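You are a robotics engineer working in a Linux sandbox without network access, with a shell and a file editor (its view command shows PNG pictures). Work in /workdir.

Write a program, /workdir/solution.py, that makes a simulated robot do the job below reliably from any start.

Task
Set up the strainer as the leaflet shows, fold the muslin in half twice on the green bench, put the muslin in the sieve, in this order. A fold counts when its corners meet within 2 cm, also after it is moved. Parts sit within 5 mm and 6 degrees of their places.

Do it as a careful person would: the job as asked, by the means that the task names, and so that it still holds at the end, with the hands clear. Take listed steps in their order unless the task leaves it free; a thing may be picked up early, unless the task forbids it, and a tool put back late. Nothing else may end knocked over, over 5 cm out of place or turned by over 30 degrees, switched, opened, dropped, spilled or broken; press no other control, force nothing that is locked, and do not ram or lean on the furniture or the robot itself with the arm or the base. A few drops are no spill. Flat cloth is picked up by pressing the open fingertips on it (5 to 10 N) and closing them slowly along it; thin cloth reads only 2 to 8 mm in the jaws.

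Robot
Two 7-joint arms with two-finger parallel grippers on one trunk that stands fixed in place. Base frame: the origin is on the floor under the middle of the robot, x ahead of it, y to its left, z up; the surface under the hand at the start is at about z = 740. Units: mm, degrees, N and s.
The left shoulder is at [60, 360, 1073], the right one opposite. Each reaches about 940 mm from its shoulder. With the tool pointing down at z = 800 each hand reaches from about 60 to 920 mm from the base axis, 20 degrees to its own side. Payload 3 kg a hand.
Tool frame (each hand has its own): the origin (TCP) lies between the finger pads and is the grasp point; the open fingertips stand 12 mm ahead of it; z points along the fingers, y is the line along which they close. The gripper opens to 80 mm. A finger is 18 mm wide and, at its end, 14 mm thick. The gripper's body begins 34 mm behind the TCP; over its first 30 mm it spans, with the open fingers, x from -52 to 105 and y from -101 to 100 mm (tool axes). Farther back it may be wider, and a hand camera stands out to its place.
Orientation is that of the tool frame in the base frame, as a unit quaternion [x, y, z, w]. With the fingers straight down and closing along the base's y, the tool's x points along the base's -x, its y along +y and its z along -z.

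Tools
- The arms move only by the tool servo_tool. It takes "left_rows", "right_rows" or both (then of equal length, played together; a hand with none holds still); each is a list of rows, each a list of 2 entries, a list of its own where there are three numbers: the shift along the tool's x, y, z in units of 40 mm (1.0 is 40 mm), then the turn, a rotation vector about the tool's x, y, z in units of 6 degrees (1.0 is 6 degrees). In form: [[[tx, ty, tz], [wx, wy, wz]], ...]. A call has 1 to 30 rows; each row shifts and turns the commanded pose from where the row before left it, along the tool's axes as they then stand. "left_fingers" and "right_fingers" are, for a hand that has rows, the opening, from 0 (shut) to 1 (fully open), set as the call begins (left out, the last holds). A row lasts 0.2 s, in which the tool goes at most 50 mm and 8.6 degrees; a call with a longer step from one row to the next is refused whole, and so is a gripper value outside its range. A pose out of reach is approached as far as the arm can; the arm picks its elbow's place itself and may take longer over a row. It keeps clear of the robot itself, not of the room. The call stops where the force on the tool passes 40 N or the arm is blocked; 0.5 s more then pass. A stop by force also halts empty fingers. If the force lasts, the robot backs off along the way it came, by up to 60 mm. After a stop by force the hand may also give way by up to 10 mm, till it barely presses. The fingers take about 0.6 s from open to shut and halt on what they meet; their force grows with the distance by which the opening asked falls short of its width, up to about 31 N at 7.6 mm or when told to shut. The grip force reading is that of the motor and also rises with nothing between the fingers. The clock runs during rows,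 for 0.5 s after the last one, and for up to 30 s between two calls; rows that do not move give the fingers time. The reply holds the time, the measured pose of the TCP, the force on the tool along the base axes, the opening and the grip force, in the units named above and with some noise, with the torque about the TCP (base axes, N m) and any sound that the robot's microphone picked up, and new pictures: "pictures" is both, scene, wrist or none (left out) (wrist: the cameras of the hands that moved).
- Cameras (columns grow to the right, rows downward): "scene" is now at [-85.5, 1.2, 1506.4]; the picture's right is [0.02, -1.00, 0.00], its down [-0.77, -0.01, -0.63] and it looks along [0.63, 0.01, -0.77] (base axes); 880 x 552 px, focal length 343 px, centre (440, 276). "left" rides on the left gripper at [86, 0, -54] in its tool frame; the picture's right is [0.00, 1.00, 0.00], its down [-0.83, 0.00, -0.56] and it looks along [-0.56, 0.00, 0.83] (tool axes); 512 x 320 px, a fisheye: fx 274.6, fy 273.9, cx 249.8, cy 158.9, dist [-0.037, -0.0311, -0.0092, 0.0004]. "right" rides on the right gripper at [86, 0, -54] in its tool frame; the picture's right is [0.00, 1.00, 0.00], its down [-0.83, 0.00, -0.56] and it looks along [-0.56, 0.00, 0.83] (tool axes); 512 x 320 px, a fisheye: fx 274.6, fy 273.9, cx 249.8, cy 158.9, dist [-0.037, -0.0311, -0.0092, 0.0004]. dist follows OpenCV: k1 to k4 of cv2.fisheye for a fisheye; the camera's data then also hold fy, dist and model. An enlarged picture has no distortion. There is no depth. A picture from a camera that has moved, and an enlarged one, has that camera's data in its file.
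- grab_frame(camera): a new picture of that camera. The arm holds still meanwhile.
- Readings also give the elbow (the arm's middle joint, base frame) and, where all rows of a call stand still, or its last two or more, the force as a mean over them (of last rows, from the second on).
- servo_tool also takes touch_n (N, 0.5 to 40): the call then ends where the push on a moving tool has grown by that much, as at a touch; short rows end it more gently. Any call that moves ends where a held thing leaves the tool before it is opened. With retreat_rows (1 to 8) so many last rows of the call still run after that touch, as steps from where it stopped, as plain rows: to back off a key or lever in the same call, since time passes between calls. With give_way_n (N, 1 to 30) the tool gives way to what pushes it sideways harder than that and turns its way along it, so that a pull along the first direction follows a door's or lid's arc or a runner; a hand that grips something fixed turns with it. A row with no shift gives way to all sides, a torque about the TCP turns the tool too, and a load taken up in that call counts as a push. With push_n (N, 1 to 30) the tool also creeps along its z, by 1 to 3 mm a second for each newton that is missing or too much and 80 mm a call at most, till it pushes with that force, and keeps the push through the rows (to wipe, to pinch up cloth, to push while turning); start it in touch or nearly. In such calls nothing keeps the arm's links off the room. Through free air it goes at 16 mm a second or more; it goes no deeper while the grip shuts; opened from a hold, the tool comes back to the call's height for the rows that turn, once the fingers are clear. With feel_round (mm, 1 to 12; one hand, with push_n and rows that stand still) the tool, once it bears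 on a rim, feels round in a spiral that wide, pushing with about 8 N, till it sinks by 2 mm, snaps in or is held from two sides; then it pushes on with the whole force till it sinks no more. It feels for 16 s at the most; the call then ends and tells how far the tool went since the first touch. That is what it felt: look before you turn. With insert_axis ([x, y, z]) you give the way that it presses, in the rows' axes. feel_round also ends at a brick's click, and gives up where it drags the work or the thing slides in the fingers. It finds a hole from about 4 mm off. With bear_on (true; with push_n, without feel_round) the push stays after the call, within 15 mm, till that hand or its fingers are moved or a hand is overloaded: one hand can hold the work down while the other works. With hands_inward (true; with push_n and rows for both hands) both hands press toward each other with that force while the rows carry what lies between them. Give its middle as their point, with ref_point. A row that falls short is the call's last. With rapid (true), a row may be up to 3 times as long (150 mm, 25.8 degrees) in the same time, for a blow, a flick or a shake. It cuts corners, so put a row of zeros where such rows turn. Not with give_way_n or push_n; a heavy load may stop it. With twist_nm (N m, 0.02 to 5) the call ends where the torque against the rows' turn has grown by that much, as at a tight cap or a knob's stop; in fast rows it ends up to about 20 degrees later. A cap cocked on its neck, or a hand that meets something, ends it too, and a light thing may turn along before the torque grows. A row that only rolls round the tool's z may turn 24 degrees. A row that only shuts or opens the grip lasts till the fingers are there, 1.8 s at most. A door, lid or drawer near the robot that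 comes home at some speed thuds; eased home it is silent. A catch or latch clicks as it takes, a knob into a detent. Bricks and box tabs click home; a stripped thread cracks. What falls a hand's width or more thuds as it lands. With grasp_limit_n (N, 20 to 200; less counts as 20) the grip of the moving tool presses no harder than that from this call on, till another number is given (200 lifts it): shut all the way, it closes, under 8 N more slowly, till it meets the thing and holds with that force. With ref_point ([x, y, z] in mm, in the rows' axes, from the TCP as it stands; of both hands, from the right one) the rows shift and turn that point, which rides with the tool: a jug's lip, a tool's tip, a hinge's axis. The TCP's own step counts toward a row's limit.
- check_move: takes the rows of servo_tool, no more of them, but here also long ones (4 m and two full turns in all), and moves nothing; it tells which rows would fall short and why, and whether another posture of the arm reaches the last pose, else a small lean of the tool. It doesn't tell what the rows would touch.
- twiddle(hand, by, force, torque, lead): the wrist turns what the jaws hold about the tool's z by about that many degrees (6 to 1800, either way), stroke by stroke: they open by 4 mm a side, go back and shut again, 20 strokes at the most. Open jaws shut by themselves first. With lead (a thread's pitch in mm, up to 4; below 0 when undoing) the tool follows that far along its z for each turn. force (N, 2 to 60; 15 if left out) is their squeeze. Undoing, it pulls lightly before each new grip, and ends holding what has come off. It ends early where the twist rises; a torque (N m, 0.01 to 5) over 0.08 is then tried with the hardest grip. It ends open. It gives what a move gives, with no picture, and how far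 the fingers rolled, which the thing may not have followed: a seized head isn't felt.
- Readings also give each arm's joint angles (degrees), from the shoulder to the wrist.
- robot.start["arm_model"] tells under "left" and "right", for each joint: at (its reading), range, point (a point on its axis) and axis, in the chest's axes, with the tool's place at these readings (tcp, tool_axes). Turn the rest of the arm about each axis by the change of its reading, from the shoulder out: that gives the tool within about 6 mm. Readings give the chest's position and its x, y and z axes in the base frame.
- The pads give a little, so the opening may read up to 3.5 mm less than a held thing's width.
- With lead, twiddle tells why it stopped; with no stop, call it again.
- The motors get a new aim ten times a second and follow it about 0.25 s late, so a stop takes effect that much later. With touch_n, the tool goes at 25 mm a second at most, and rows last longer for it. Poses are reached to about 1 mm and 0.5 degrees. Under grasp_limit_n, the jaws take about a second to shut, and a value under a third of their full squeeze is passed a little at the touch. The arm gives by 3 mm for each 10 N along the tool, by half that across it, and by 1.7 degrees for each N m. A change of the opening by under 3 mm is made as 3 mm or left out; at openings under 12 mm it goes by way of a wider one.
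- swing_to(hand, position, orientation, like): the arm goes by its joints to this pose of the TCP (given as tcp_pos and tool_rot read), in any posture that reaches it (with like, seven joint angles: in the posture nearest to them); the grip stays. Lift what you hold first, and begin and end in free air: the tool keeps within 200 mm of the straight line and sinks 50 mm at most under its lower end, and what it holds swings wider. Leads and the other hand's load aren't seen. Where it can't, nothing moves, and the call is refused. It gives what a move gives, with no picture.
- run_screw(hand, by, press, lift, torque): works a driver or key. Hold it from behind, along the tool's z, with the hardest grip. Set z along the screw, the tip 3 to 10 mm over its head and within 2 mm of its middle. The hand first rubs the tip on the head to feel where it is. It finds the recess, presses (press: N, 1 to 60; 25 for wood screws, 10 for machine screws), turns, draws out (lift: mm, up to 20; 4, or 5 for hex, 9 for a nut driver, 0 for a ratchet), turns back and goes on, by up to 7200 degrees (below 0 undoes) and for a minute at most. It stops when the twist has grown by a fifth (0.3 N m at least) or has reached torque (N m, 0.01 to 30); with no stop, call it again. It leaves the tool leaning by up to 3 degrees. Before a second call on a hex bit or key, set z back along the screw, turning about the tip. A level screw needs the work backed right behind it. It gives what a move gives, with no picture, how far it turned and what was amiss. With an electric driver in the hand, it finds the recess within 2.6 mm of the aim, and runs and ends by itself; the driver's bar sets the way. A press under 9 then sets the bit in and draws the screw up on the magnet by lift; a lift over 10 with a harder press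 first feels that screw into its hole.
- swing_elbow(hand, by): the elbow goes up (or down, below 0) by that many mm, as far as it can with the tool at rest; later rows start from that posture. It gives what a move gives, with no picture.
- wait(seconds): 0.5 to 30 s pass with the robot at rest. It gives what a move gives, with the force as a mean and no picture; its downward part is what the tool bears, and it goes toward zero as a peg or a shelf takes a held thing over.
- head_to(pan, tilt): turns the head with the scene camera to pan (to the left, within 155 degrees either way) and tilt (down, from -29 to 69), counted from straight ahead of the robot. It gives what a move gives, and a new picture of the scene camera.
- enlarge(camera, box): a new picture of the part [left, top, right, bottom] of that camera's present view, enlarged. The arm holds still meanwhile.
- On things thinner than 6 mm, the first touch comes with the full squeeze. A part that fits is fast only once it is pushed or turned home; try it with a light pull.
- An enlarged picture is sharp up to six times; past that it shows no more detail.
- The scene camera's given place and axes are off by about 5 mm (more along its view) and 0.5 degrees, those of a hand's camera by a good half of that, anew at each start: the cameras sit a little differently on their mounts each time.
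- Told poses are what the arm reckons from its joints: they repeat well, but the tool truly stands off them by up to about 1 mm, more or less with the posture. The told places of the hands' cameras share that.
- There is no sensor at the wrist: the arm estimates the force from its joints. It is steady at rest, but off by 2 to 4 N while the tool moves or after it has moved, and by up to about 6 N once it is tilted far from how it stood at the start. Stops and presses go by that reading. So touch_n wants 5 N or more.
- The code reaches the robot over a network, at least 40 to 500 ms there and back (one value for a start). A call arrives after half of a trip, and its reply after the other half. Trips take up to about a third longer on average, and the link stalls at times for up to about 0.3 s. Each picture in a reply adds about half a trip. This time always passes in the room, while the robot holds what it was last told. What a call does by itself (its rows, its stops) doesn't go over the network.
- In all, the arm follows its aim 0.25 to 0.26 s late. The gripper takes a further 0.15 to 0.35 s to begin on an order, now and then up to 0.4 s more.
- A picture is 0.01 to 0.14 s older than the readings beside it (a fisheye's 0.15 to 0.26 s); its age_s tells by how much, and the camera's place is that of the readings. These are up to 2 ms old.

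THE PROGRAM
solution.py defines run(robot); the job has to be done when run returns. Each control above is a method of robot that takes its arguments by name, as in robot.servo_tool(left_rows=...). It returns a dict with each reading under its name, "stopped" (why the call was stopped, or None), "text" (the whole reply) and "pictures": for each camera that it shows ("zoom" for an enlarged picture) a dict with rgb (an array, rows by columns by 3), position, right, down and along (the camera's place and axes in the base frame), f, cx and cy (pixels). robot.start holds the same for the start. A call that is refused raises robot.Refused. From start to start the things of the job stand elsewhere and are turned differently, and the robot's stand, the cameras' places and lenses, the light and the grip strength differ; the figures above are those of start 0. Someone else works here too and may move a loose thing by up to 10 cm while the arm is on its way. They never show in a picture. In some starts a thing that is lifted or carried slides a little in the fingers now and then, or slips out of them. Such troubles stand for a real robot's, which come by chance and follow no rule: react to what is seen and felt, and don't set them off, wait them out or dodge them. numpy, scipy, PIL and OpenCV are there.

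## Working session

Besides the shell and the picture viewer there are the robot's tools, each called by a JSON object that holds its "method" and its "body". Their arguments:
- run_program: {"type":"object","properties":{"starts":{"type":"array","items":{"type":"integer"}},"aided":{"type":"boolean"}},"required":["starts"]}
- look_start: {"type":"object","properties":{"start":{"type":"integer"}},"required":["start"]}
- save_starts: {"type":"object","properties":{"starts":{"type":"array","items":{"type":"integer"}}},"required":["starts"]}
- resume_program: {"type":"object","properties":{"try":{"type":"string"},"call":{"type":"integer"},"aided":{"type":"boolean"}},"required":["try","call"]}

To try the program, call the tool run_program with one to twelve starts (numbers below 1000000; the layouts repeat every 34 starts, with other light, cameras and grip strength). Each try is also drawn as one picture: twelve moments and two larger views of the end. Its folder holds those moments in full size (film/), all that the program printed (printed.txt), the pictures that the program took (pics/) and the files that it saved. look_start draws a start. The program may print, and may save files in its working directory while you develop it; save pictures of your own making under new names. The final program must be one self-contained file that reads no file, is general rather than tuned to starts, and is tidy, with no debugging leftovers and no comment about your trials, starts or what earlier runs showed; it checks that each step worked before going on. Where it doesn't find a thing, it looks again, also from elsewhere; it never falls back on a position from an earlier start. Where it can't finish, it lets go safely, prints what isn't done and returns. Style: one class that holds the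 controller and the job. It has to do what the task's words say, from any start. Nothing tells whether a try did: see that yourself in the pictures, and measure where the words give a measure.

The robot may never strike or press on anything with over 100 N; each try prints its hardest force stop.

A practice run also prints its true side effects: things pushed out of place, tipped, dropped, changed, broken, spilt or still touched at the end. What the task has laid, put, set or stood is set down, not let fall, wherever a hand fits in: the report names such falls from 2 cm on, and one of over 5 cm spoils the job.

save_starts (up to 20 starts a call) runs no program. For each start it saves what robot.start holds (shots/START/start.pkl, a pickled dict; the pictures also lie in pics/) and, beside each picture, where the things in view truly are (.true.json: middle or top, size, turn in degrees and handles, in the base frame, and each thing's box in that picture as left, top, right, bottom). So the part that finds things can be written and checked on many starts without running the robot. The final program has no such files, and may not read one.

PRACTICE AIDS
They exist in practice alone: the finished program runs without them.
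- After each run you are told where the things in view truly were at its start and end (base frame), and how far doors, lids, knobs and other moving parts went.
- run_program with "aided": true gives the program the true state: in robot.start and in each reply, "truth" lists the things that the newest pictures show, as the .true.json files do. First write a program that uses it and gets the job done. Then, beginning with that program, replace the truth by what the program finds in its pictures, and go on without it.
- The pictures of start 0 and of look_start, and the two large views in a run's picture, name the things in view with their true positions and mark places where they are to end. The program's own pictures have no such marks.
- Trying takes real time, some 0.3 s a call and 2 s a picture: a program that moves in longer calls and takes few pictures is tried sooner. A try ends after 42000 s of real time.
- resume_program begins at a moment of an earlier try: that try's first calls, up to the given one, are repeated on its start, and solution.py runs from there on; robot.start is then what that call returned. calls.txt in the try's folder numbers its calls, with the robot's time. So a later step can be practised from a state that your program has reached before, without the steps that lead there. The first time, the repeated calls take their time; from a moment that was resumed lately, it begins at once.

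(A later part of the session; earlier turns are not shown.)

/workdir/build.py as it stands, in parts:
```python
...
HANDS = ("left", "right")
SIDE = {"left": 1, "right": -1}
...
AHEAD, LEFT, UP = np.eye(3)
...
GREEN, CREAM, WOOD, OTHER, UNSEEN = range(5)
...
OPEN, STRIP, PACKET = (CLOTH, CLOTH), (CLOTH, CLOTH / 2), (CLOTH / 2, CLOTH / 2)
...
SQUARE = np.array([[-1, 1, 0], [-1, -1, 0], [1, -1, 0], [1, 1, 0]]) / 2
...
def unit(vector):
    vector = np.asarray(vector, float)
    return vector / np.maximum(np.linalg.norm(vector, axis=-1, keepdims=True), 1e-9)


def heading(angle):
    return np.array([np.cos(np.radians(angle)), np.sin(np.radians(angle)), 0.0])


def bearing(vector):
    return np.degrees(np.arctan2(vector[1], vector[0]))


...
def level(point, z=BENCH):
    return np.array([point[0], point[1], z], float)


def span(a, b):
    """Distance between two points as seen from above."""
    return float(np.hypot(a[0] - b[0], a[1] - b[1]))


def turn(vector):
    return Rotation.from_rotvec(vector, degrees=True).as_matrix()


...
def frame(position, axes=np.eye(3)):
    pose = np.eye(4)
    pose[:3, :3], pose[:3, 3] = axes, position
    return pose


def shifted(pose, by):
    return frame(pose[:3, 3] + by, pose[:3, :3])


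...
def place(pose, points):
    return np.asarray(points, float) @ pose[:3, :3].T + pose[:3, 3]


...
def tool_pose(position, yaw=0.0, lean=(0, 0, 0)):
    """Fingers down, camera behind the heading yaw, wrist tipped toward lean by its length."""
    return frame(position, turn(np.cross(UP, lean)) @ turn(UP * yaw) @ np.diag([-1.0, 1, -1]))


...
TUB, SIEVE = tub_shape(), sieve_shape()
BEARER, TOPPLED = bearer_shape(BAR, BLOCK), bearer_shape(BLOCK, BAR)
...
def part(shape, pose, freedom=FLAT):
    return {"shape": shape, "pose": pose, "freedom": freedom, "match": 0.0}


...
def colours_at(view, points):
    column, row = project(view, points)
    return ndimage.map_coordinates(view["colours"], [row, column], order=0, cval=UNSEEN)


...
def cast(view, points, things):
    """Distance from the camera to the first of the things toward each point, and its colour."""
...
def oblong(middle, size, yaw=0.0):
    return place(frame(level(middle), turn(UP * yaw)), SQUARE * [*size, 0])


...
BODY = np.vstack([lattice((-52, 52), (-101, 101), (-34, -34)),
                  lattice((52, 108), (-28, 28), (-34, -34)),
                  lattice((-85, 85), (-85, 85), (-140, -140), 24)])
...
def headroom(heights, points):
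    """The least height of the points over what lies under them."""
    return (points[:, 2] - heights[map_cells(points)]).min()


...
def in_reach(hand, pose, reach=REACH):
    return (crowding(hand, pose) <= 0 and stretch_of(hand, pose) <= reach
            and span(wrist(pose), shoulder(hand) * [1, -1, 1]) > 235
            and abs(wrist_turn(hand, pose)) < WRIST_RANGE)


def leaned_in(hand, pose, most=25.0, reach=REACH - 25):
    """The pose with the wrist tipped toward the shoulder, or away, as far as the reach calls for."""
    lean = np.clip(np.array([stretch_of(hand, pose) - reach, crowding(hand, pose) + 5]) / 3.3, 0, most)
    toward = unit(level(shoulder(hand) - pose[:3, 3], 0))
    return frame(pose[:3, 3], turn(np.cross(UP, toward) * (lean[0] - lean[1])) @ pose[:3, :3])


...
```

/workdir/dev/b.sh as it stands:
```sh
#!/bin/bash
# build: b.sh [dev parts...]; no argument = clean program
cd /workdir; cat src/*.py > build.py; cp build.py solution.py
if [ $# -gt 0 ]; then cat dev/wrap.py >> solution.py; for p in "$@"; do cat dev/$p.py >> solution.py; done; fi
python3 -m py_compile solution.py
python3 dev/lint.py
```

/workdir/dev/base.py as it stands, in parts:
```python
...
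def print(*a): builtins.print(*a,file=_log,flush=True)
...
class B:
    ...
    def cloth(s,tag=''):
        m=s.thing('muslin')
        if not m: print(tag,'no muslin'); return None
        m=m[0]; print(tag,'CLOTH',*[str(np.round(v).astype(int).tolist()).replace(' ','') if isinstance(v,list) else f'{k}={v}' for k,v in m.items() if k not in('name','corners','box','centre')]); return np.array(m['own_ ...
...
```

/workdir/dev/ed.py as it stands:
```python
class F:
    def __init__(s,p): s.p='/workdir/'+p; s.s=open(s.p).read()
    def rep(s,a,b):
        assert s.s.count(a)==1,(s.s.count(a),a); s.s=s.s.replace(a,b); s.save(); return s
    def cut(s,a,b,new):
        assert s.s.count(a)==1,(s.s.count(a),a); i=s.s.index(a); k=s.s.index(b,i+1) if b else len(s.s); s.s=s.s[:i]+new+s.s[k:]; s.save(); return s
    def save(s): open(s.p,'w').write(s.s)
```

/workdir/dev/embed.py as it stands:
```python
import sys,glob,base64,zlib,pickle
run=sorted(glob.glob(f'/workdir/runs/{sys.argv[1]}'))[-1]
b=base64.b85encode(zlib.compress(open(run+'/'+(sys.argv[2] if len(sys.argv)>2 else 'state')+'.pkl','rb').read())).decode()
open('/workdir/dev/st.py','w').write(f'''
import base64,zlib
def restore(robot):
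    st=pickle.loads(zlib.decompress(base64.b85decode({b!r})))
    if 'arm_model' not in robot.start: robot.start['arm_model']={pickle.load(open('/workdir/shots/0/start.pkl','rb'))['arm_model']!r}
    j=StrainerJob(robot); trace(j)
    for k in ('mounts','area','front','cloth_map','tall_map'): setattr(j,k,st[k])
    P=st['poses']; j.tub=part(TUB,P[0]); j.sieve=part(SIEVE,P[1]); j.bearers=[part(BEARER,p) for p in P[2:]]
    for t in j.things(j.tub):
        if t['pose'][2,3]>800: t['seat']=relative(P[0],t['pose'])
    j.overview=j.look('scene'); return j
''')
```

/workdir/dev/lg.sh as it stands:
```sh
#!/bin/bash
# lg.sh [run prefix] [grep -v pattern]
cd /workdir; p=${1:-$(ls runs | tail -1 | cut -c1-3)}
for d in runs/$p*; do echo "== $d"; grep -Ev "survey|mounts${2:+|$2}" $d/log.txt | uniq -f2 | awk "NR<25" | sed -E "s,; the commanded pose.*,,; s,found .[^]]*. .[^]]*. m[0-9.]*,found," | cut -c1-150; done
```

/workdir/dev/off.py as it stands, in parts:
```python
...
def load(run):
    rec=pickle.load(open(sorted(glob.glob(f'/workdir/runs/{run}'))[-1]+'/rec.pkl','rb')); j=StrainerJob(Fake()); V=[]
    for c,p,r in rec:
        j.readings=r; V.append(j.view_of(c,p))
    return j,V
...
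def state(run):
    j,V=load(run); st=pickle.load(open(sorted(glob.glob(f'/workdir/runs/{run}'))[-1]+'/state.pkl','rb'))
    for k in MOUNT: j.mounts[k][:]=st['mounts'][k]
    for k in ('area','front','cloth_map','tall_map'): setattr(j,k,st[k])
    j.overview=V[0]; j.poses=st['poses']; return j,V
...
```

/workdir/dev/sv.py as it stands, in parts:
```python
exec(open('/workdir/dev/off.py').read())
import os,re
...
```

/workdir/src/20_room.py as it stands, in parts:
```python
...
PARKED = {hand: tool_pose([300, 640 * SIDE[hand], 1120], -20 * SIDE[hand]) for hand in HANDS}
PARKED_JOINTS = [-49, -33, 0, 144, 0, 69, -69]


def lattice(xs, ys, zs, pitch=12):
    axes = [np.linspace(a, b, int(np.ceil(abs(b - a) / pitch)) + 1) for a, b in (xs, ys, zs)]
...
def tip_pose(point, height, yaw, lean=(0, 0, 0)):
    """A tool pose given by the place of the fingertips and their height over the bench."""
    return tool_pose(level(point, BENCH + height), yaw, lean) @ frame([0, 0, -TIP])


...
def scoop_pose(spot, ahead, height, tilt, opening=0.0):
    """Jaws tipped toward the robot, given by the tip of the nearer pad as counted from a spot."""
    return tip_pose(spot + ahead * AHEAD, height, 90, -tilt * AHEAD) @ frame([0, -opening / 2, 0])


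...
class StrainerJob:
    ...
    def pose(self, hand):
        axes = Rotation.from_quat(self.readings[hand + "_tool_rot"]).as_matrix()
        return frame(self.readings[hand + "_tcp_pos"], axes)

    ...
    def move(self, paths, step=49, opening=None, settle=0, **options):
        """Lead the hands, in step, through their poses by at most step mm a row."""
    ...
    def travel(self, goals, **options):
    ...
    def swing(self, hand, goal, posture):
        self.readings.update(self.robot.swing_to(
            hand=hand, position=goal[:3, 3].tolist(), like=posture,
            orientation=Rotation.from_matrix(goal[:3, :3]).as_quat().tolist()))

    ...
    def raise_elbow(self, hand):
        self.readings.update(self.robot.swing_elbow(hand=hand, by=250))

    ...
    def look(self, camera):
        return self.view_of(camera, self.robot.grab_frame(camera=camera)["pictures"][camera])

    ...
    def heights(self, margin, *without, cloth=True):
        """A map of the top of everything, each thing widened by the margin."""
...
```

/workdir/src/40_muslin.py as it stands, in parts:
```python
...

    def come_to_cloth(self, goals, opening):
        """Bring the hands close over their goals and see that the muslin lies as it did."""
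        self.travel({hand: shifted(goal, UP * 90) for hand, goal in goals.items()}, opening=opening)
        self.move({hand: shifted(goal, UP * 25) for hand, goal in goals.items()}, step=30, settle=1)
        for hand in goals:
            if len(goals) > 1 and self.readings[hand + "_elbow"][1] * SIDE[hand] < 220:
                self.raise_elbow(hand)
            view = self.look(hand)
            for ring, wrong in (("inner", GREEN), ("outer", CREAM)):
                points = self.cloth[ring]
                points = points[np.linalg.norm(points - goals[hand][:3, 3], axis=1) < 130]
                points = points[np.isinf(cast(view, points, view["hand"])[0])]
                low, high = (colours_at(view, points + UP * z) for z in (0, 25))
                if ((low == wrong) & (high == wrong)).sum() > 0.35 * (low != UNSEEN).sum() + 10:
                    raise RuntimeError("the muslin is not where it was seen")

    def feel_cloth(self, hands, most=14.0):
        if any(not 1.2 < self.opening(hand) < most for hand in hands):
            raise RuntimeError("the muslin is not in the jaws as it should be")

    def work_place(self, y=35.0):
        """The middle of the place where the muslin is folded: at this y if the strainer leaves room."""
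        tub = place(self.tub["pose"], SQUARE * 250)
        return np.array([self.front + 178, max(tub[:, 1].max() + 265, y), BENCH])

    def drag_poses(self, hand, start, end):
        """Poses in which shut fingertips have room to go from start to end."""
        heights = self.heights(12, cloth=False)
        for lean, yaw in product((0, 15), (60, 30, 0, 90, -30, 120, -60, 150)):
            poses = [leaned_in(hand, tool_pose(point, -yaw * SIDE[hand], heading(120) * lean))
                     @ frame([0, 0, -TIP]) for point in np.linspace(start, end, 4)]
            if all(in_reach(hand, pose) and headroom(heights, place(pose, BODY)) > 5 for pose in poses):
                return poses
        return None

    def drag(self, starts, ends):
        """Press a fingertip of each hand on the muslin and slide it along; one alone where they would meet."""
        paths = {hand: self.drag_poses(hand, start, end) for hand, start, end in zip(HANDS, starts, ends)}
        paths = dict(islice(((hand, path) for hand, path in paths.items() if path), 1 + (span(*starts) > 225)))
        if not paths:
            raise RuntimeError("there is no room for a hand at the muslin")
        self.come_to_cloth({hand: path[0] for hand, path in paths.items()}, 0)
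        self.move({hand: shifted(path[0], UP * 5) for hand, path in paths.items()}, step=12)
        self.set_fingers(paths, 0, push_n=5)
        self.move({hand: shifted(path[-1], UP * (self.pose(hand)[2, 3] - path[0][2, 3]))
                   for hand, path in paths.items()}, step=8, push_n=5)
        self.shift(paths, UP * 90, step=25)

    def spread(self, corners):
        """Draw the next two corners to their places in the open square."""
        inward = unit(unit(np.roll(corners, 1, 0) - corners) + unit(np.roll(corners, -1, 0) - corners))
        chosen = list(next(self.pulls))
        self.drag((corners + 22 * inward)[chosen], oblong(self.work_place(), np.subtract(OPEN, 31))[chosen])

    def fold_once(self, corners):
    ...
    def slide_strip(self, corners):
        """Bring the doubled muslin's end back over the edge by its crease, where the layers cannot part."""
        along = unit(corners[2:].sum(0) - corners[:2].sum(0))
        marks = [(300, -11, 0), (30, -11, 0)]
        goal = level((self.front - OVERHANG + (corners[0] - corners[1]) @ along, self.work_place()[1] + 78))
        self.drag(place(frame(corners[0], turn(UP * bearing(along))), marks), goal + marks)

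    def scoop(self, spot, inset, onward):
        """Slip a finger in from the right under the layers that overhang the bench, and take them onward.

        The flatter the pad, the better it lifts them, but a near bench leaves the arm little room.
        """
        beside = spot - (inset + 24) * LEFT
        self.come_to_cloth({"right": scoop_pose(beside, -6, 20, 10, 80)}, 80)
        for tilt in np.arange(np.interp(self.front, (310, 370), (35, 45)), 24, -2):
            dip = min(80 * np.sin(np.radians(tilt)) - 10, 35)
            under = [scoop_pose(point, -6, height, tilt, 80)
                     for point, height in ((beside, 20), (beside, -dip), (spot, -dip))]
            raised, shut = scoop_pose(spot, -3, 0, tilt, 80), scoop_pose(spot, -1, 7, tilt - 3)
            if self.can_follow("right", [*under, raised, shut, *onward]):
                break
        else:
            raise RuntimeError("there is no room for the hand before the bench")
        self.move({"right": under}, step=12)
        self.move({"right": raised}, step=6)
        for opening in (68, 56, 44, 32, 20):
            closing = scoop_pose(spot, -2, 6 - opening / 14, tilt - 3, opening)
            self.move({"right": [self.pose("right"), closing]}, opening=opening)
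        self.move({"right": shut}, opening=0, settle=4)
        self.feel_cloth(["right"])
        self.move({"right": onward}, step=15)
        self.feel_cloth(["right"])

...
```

```bash
cd /workdir && cat > /tmp/e.py <<'E'
exec(open('/workdir/dev/ed.py').read())
F('src/40_muslin.py').cut('    def come_to_cloth(','    def feel_cloth(','''    def see_cloth_again(self, hand):
        """See that the muslin under the hand lies as it did."""
        view = self.look(hand)
        for ring, wrong in (("inner", GREEN), ("outer", CREAM)):
            points = self.cloth[ring]
            points = points[np.linalg.norm(points - level(self.pose(hand)[:3, 3]), axis=1) < 130]
            points = points[np.isinf(cast(view, points, view["hand"])[0])]
            low, high = (colours_at(view, points + UP * z) for z in (0, 25))
            if ((low == wrong) & (high == wrong)).sum() > 0.35 * (low != UNSEEN).sum() + 10:
                raise RuntimeError("the muslin is not where it was seen")

    def come_to_cloth(self, goals, opening):
        """Bring the hands close over their goals, with the elbows out of each other's way."""
        self.travel({hand: shifted(goal, UP * 90) for hand, goal in goals.items()}, opening=opening)
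        self.move({hand: shifted(goal, UP * 25) for hand, goal in goals.items()}, step=30, settle=1)
        for hand in goals:
            if len(goals) > 1 and self.readings[hand + "_elbow"][1] * SIDE[hand] < 220:
                self.raise_elbow(hand)
            self.see_cloth_again(hand)

''').rep('''        self.come_to_cloth({"right": scoop_pose(beside, -6, 20, 10, 80)}, 80)
        for tilt in np.arange(np.interp(self.front, (310, 370), (35, 45)), 24, -2):
''','''        self.swing("right", READY, READY_JOINTS)
        self.move({"right": [tip_pose((500, spot[1] + 80), 68, 90), scoop_pose(beside, -6, 45, 10, 80)]},
                  opening=80, settle=1)
        self.see_cloth_again("right")
        for tilt in range(45, 24, -2):
''').rep('''        self.move({"right": under}, step=12)
''','''        self.move({"right": under[0]}, step=12)
        if self.move({"right": under[1:]}, step=12, touch_n=15):
            raise RuntimeError("the hand met something before the bench")
''')
F('src/20_room.py').rep('''PARKED_JOINTS = [-49, -33, 0, 144, 0, 69, -69]
''','''PARKED_JOINTS = [-49, -33, 0, 144, 0, 69, -69]
# From here the right hand comes to the bench's edge with its elbow outward and its joints off their ends.
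READY, READY_JOINTS = tool_pose([520, 100, 980], 90), [7, 30, 45, 100, -24, 60, 0]
''')
E
python3 /tmp/e.py; grep -n "def feel_cloth" src/40_muslin.py; cat > /tmp/a.py <<'E'
exec(open('/workdir/dev/off.py').read())
j,V=state('091_start229'); P=j.poses
j.tub=part(TUB,P[0]); j.sieve=part(SIEVE,P[1]); j.bearers=[part(BEARER,p) for p in P[2:]]
print(j.work_place(),place(P[0],SQUARE*240))
H=j.heights(12,cloth=False)
for corners in ([[325,100],[414,-206],[722,-123],[632,183]],[[302,104],[440,-186],[732,-52],[593,234]]):
  corners=np.array([level(c) for c in corners]); inward = unit(unit(np.roll(corners, 1, 0) - corners) + unit(np.roll(corners, -1, 0) - corners))
  S=corners+22*inward; En=oblong(j.work_place(), np.subtract(OPEN, 31))
  for k in range(4): print(k,S[k][:2],En[k][:2],[j.drag_poses(h,S[k],En[k]) is not None for h in HANDS])
E
python3 /tmp/a.py; grep -E "cloth|Setb" runs/091_start229/log.txt | cut -c1-80 | head -9
```

```text
64:    def feel_cloth(self, hands, most=14.0):
[438.   65.3 740. ] [[ 629.61 -496.52  739.94]
 [ 687.45 -263.59  739.93]
 [ 454.52 -205.76  739.91]
 [ 396.69 -438.69  739.92]]
0 [344.18  89.22] [292.  211.3] [False, True]
1 [ 424.78 -186.82] [292.  -80.7] [False, False]
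2 [ 702.81 -112.25] [584.  -80.7] [False, False]
3 [621.25 163.8 ] [584.  211.3] [True, True]
0 [322.64  96.39] [292.  211.3] [False, True]
1 [ 447.51 -165.32] [292.  -80.7] [False, False]
2 [711.29 -44.58] [584.  -80.7] [False, False]
3 [585.47 213.33] [584.  211.3] [True, True]
[152 304s] cloth [[325,100],[414,-206],[722,-123],[632,183]] a0.98 m6 s11 T [[32
[152 304s] PRINT Setback: there is no room for a hand at the muslin
[155 308s] cloth [[325,100],[414,-206],[722,-123],[632,183]] a0.98 m6 s11 T [[32
[165 331s] cloth [[302,104],[440,-186],[732,-52],[593,234]] a0.98 m6 s10 T [[302
[165 331s] PRINT Setback: there is no room for a hand at the muslin
[168 336s] cloth [[302,104],[440,-186],[732,-52],[593,234]] a0.98 m6 s10 T [[302
[178 357s] cloth [[302,104],[440,-186],[732,-52],[592,234]] a0.98 m6 s11 T [[302
[178 357s] PRINT Setback: there is no room for a hand at the muslin
[180 357s] cloth [[302,104],[440,-186],[732,-52],[592,234]] a0.98 m6 s11 T [[302
```

```bash
cd /workdir && cat > /tmp/e.py <<'E'
exec(open('/workdir/dev/ed.py').read())
F('src/40_muslin.py').cut('    def drag_poses(','        self.come_to_cloth({hand: path[0]','''    def drag_poses(self, hand, strokes):
        """Poses of the shut fingertips along the first of the strokes for which they have room."""
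        heights = self.heights(12, cloth=False)
        for stroke, lean, yaw in product(strokes, (0, 15), (60, 30, 0, 90, -30, 120, -60, 150)):
            poses = [leaned_in(hand, tip_pose(point, 0, -yaw * SIDE[hand], heading(120) * lean))
                     for point in np.linspace(*stroke, 4)]
            if all(in_reach(hand, pose) and headroom(heights, place(pose, BODY)) > 5 for pose in poses):
                return poses
        return []

    def drag(self, left_strokes, right_strokes):
        """Press a fingertip of each hand on the muslin and slide it along; one alone where they would meet."""
        left, right = self.drag_poses("left", left_strokes), self.drag_poses("right", right_strokes)
        if any(span(a[:3, 3], b[:3, 3]) < 225 for a, b in zip(left, right)):
            right = []
        paths = {hand: path for hand, path in zip(HANDS, (left, right)) if path}
        if not paths:
            raise RuntimeError("there is no room for a hand at the muslin")
''').rep('''        chosen = list(next(self.pulls))
        self.drag((corners + 22 * inward)[chosen], oblong(self.work_place(), np.subtract(OPEN, 31))[chosen])
''','''        places = oblong(self.work_place(), OPEN)
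        self.drag(*([(corners[i] + inset * inward[i], places[i] - inset * unit(SQUARE[i]))
                     for inset in (22, 45, 70, 100, 130)] for i in next(self.pulls)))
''').rep('''        self.drag(place(frame(corners[0], turn(UP * bearing(along))), marks), goal + marks)
''','''        far, near = zip(place(frame(corners[0], turn(UP * bearing(along))), marks), goal + marks)
        self.drag([far], [near])
''').rep('np.array([self.front + 178,','np.array([max(self.front, 285) + 178,')
E
python3 /tmp/e.py; python3 dev/embed.py 091_start229; dev/b.sh st r3
```

```text
(no output)
```

{"method": "resume_program", "body": {"try": "091_start229", "call": 151, "aided": true}}

```text
start 229: the program ran to its end; ended at 561 s after 112 calls; force stops 0; side effects: none; picture: runs/096_start229/film.png
truly, at the start (base frame, mm): straining tub middle [542.0, -351.0, 777.0], turned 166.0 degrees; wooden bearer middle [310.0, 322.0, 759.0], turned -89.0 degrees; wooden bearer middle [316.0, -5.0, 759.0], turned -99.0 degrees; wooden bearer middle [329.0, -376.0, 759.0], turned -83.0 degrees; sieve middle [570.0, 354.0, 758.0], turned -76.0 degrees; muslin middle [530.0, -12.0, 741.0], its own corners [[343.0, 101.0, 771.0], [413.0, -206.0, 741.0], [725.0, -124.0, 741.0], [636.0, 185.0, 741.0]], 100% lying open; green bench top [620.0, 0.0, 740.0], turned -90.0 degrees; sieve top [570.0, 354.0, 744.0], turned -76.0 degrees; leaflet middle [850.0, 62.0, 873.0], turned -87.0 degrees
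truly, at the end (base frame, mm): straining tub middle [543.0, -351.0, 777.0], turned 166.0 degrees; wooden bearer middle [543.0, -350.0, 814.0], turned 166.0 degrees; wooden bearer middle [524.0, -423.0, 814.0], turned 166.0 degrees; wooden bearer middle [561.0, -277.0, 814.0], turned -14.0 degrees; sieve middle [544.0, -352.0, 841.0], turned 166.0 degrees; muslin middle [520.0, -360.0, 831.0], its own corners [[425.0, -409.0, 830.0], [430.0, -407.0, 829.0], [429.0, -403.0, 829.0], [430.0, -400.0, 828.0]], 27% lying open; green bench top [620.0, 0.0, 740.0], turned -90.0 degrees; sieve top [544.0, -352.0, 827.0], turned 166.0 degrees
```

```bash
cd /workdir && dev/lg.sh | cut -c1-140
```

```text
== runs/096_start229
[4 307s] cloth [[325,100],[414,-206],[722,-123],[632,183]] a0.98 m6 s11 T [[325,103,1],[413,-206,1],[725,-124,1],[636,185,1]]
[7 317s] EXTRA left hand out of reach, approached as far as the arm can row 1
[12 323s] EXTRA the left forearm leant on something, up to 16 N 
[13 328s] EXTRA the left forearm leant on something, up to 30 N 
[17 339s] cloth [[303,224],[296,-88],[615,-106],[616,213]] a0.96 m9 s11 T [[302,225,1],[298,-92,1],[620,-106,1],[618,217,1]]
[26 362s]   jaws [2.3, 2.3]
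[35 392s] cloth [[254,146],[234,-10],[560,-12],[568,146]] a0.49 m11 s11 T [[235,-11,-8],[242,-11,0],[563,-12,2],[554,-10,1]]
[56 426s]   jaws [2.3]
[63 448s] cloth [[426,143],[417,-12],[566,-12],[567,143]] a0.23 m12 s14 T [[566,-14,3],[564,-11,2],[562,-12,1],[554,-10,1]]
[74 474s] cloth [[255,51],[230,-100],[387,-118],[416,24]] a0.25 m10 s11 T [[232,-105,-3],[235,-103,-3],[234,-101,-4],[237,-93,-4]]
[74 474s]   overhang 26
[95 509s]   jaws [5.1]
[96 514s]   jaws [3.1]
[108 552s] inspect 10
[112 560s] END
```

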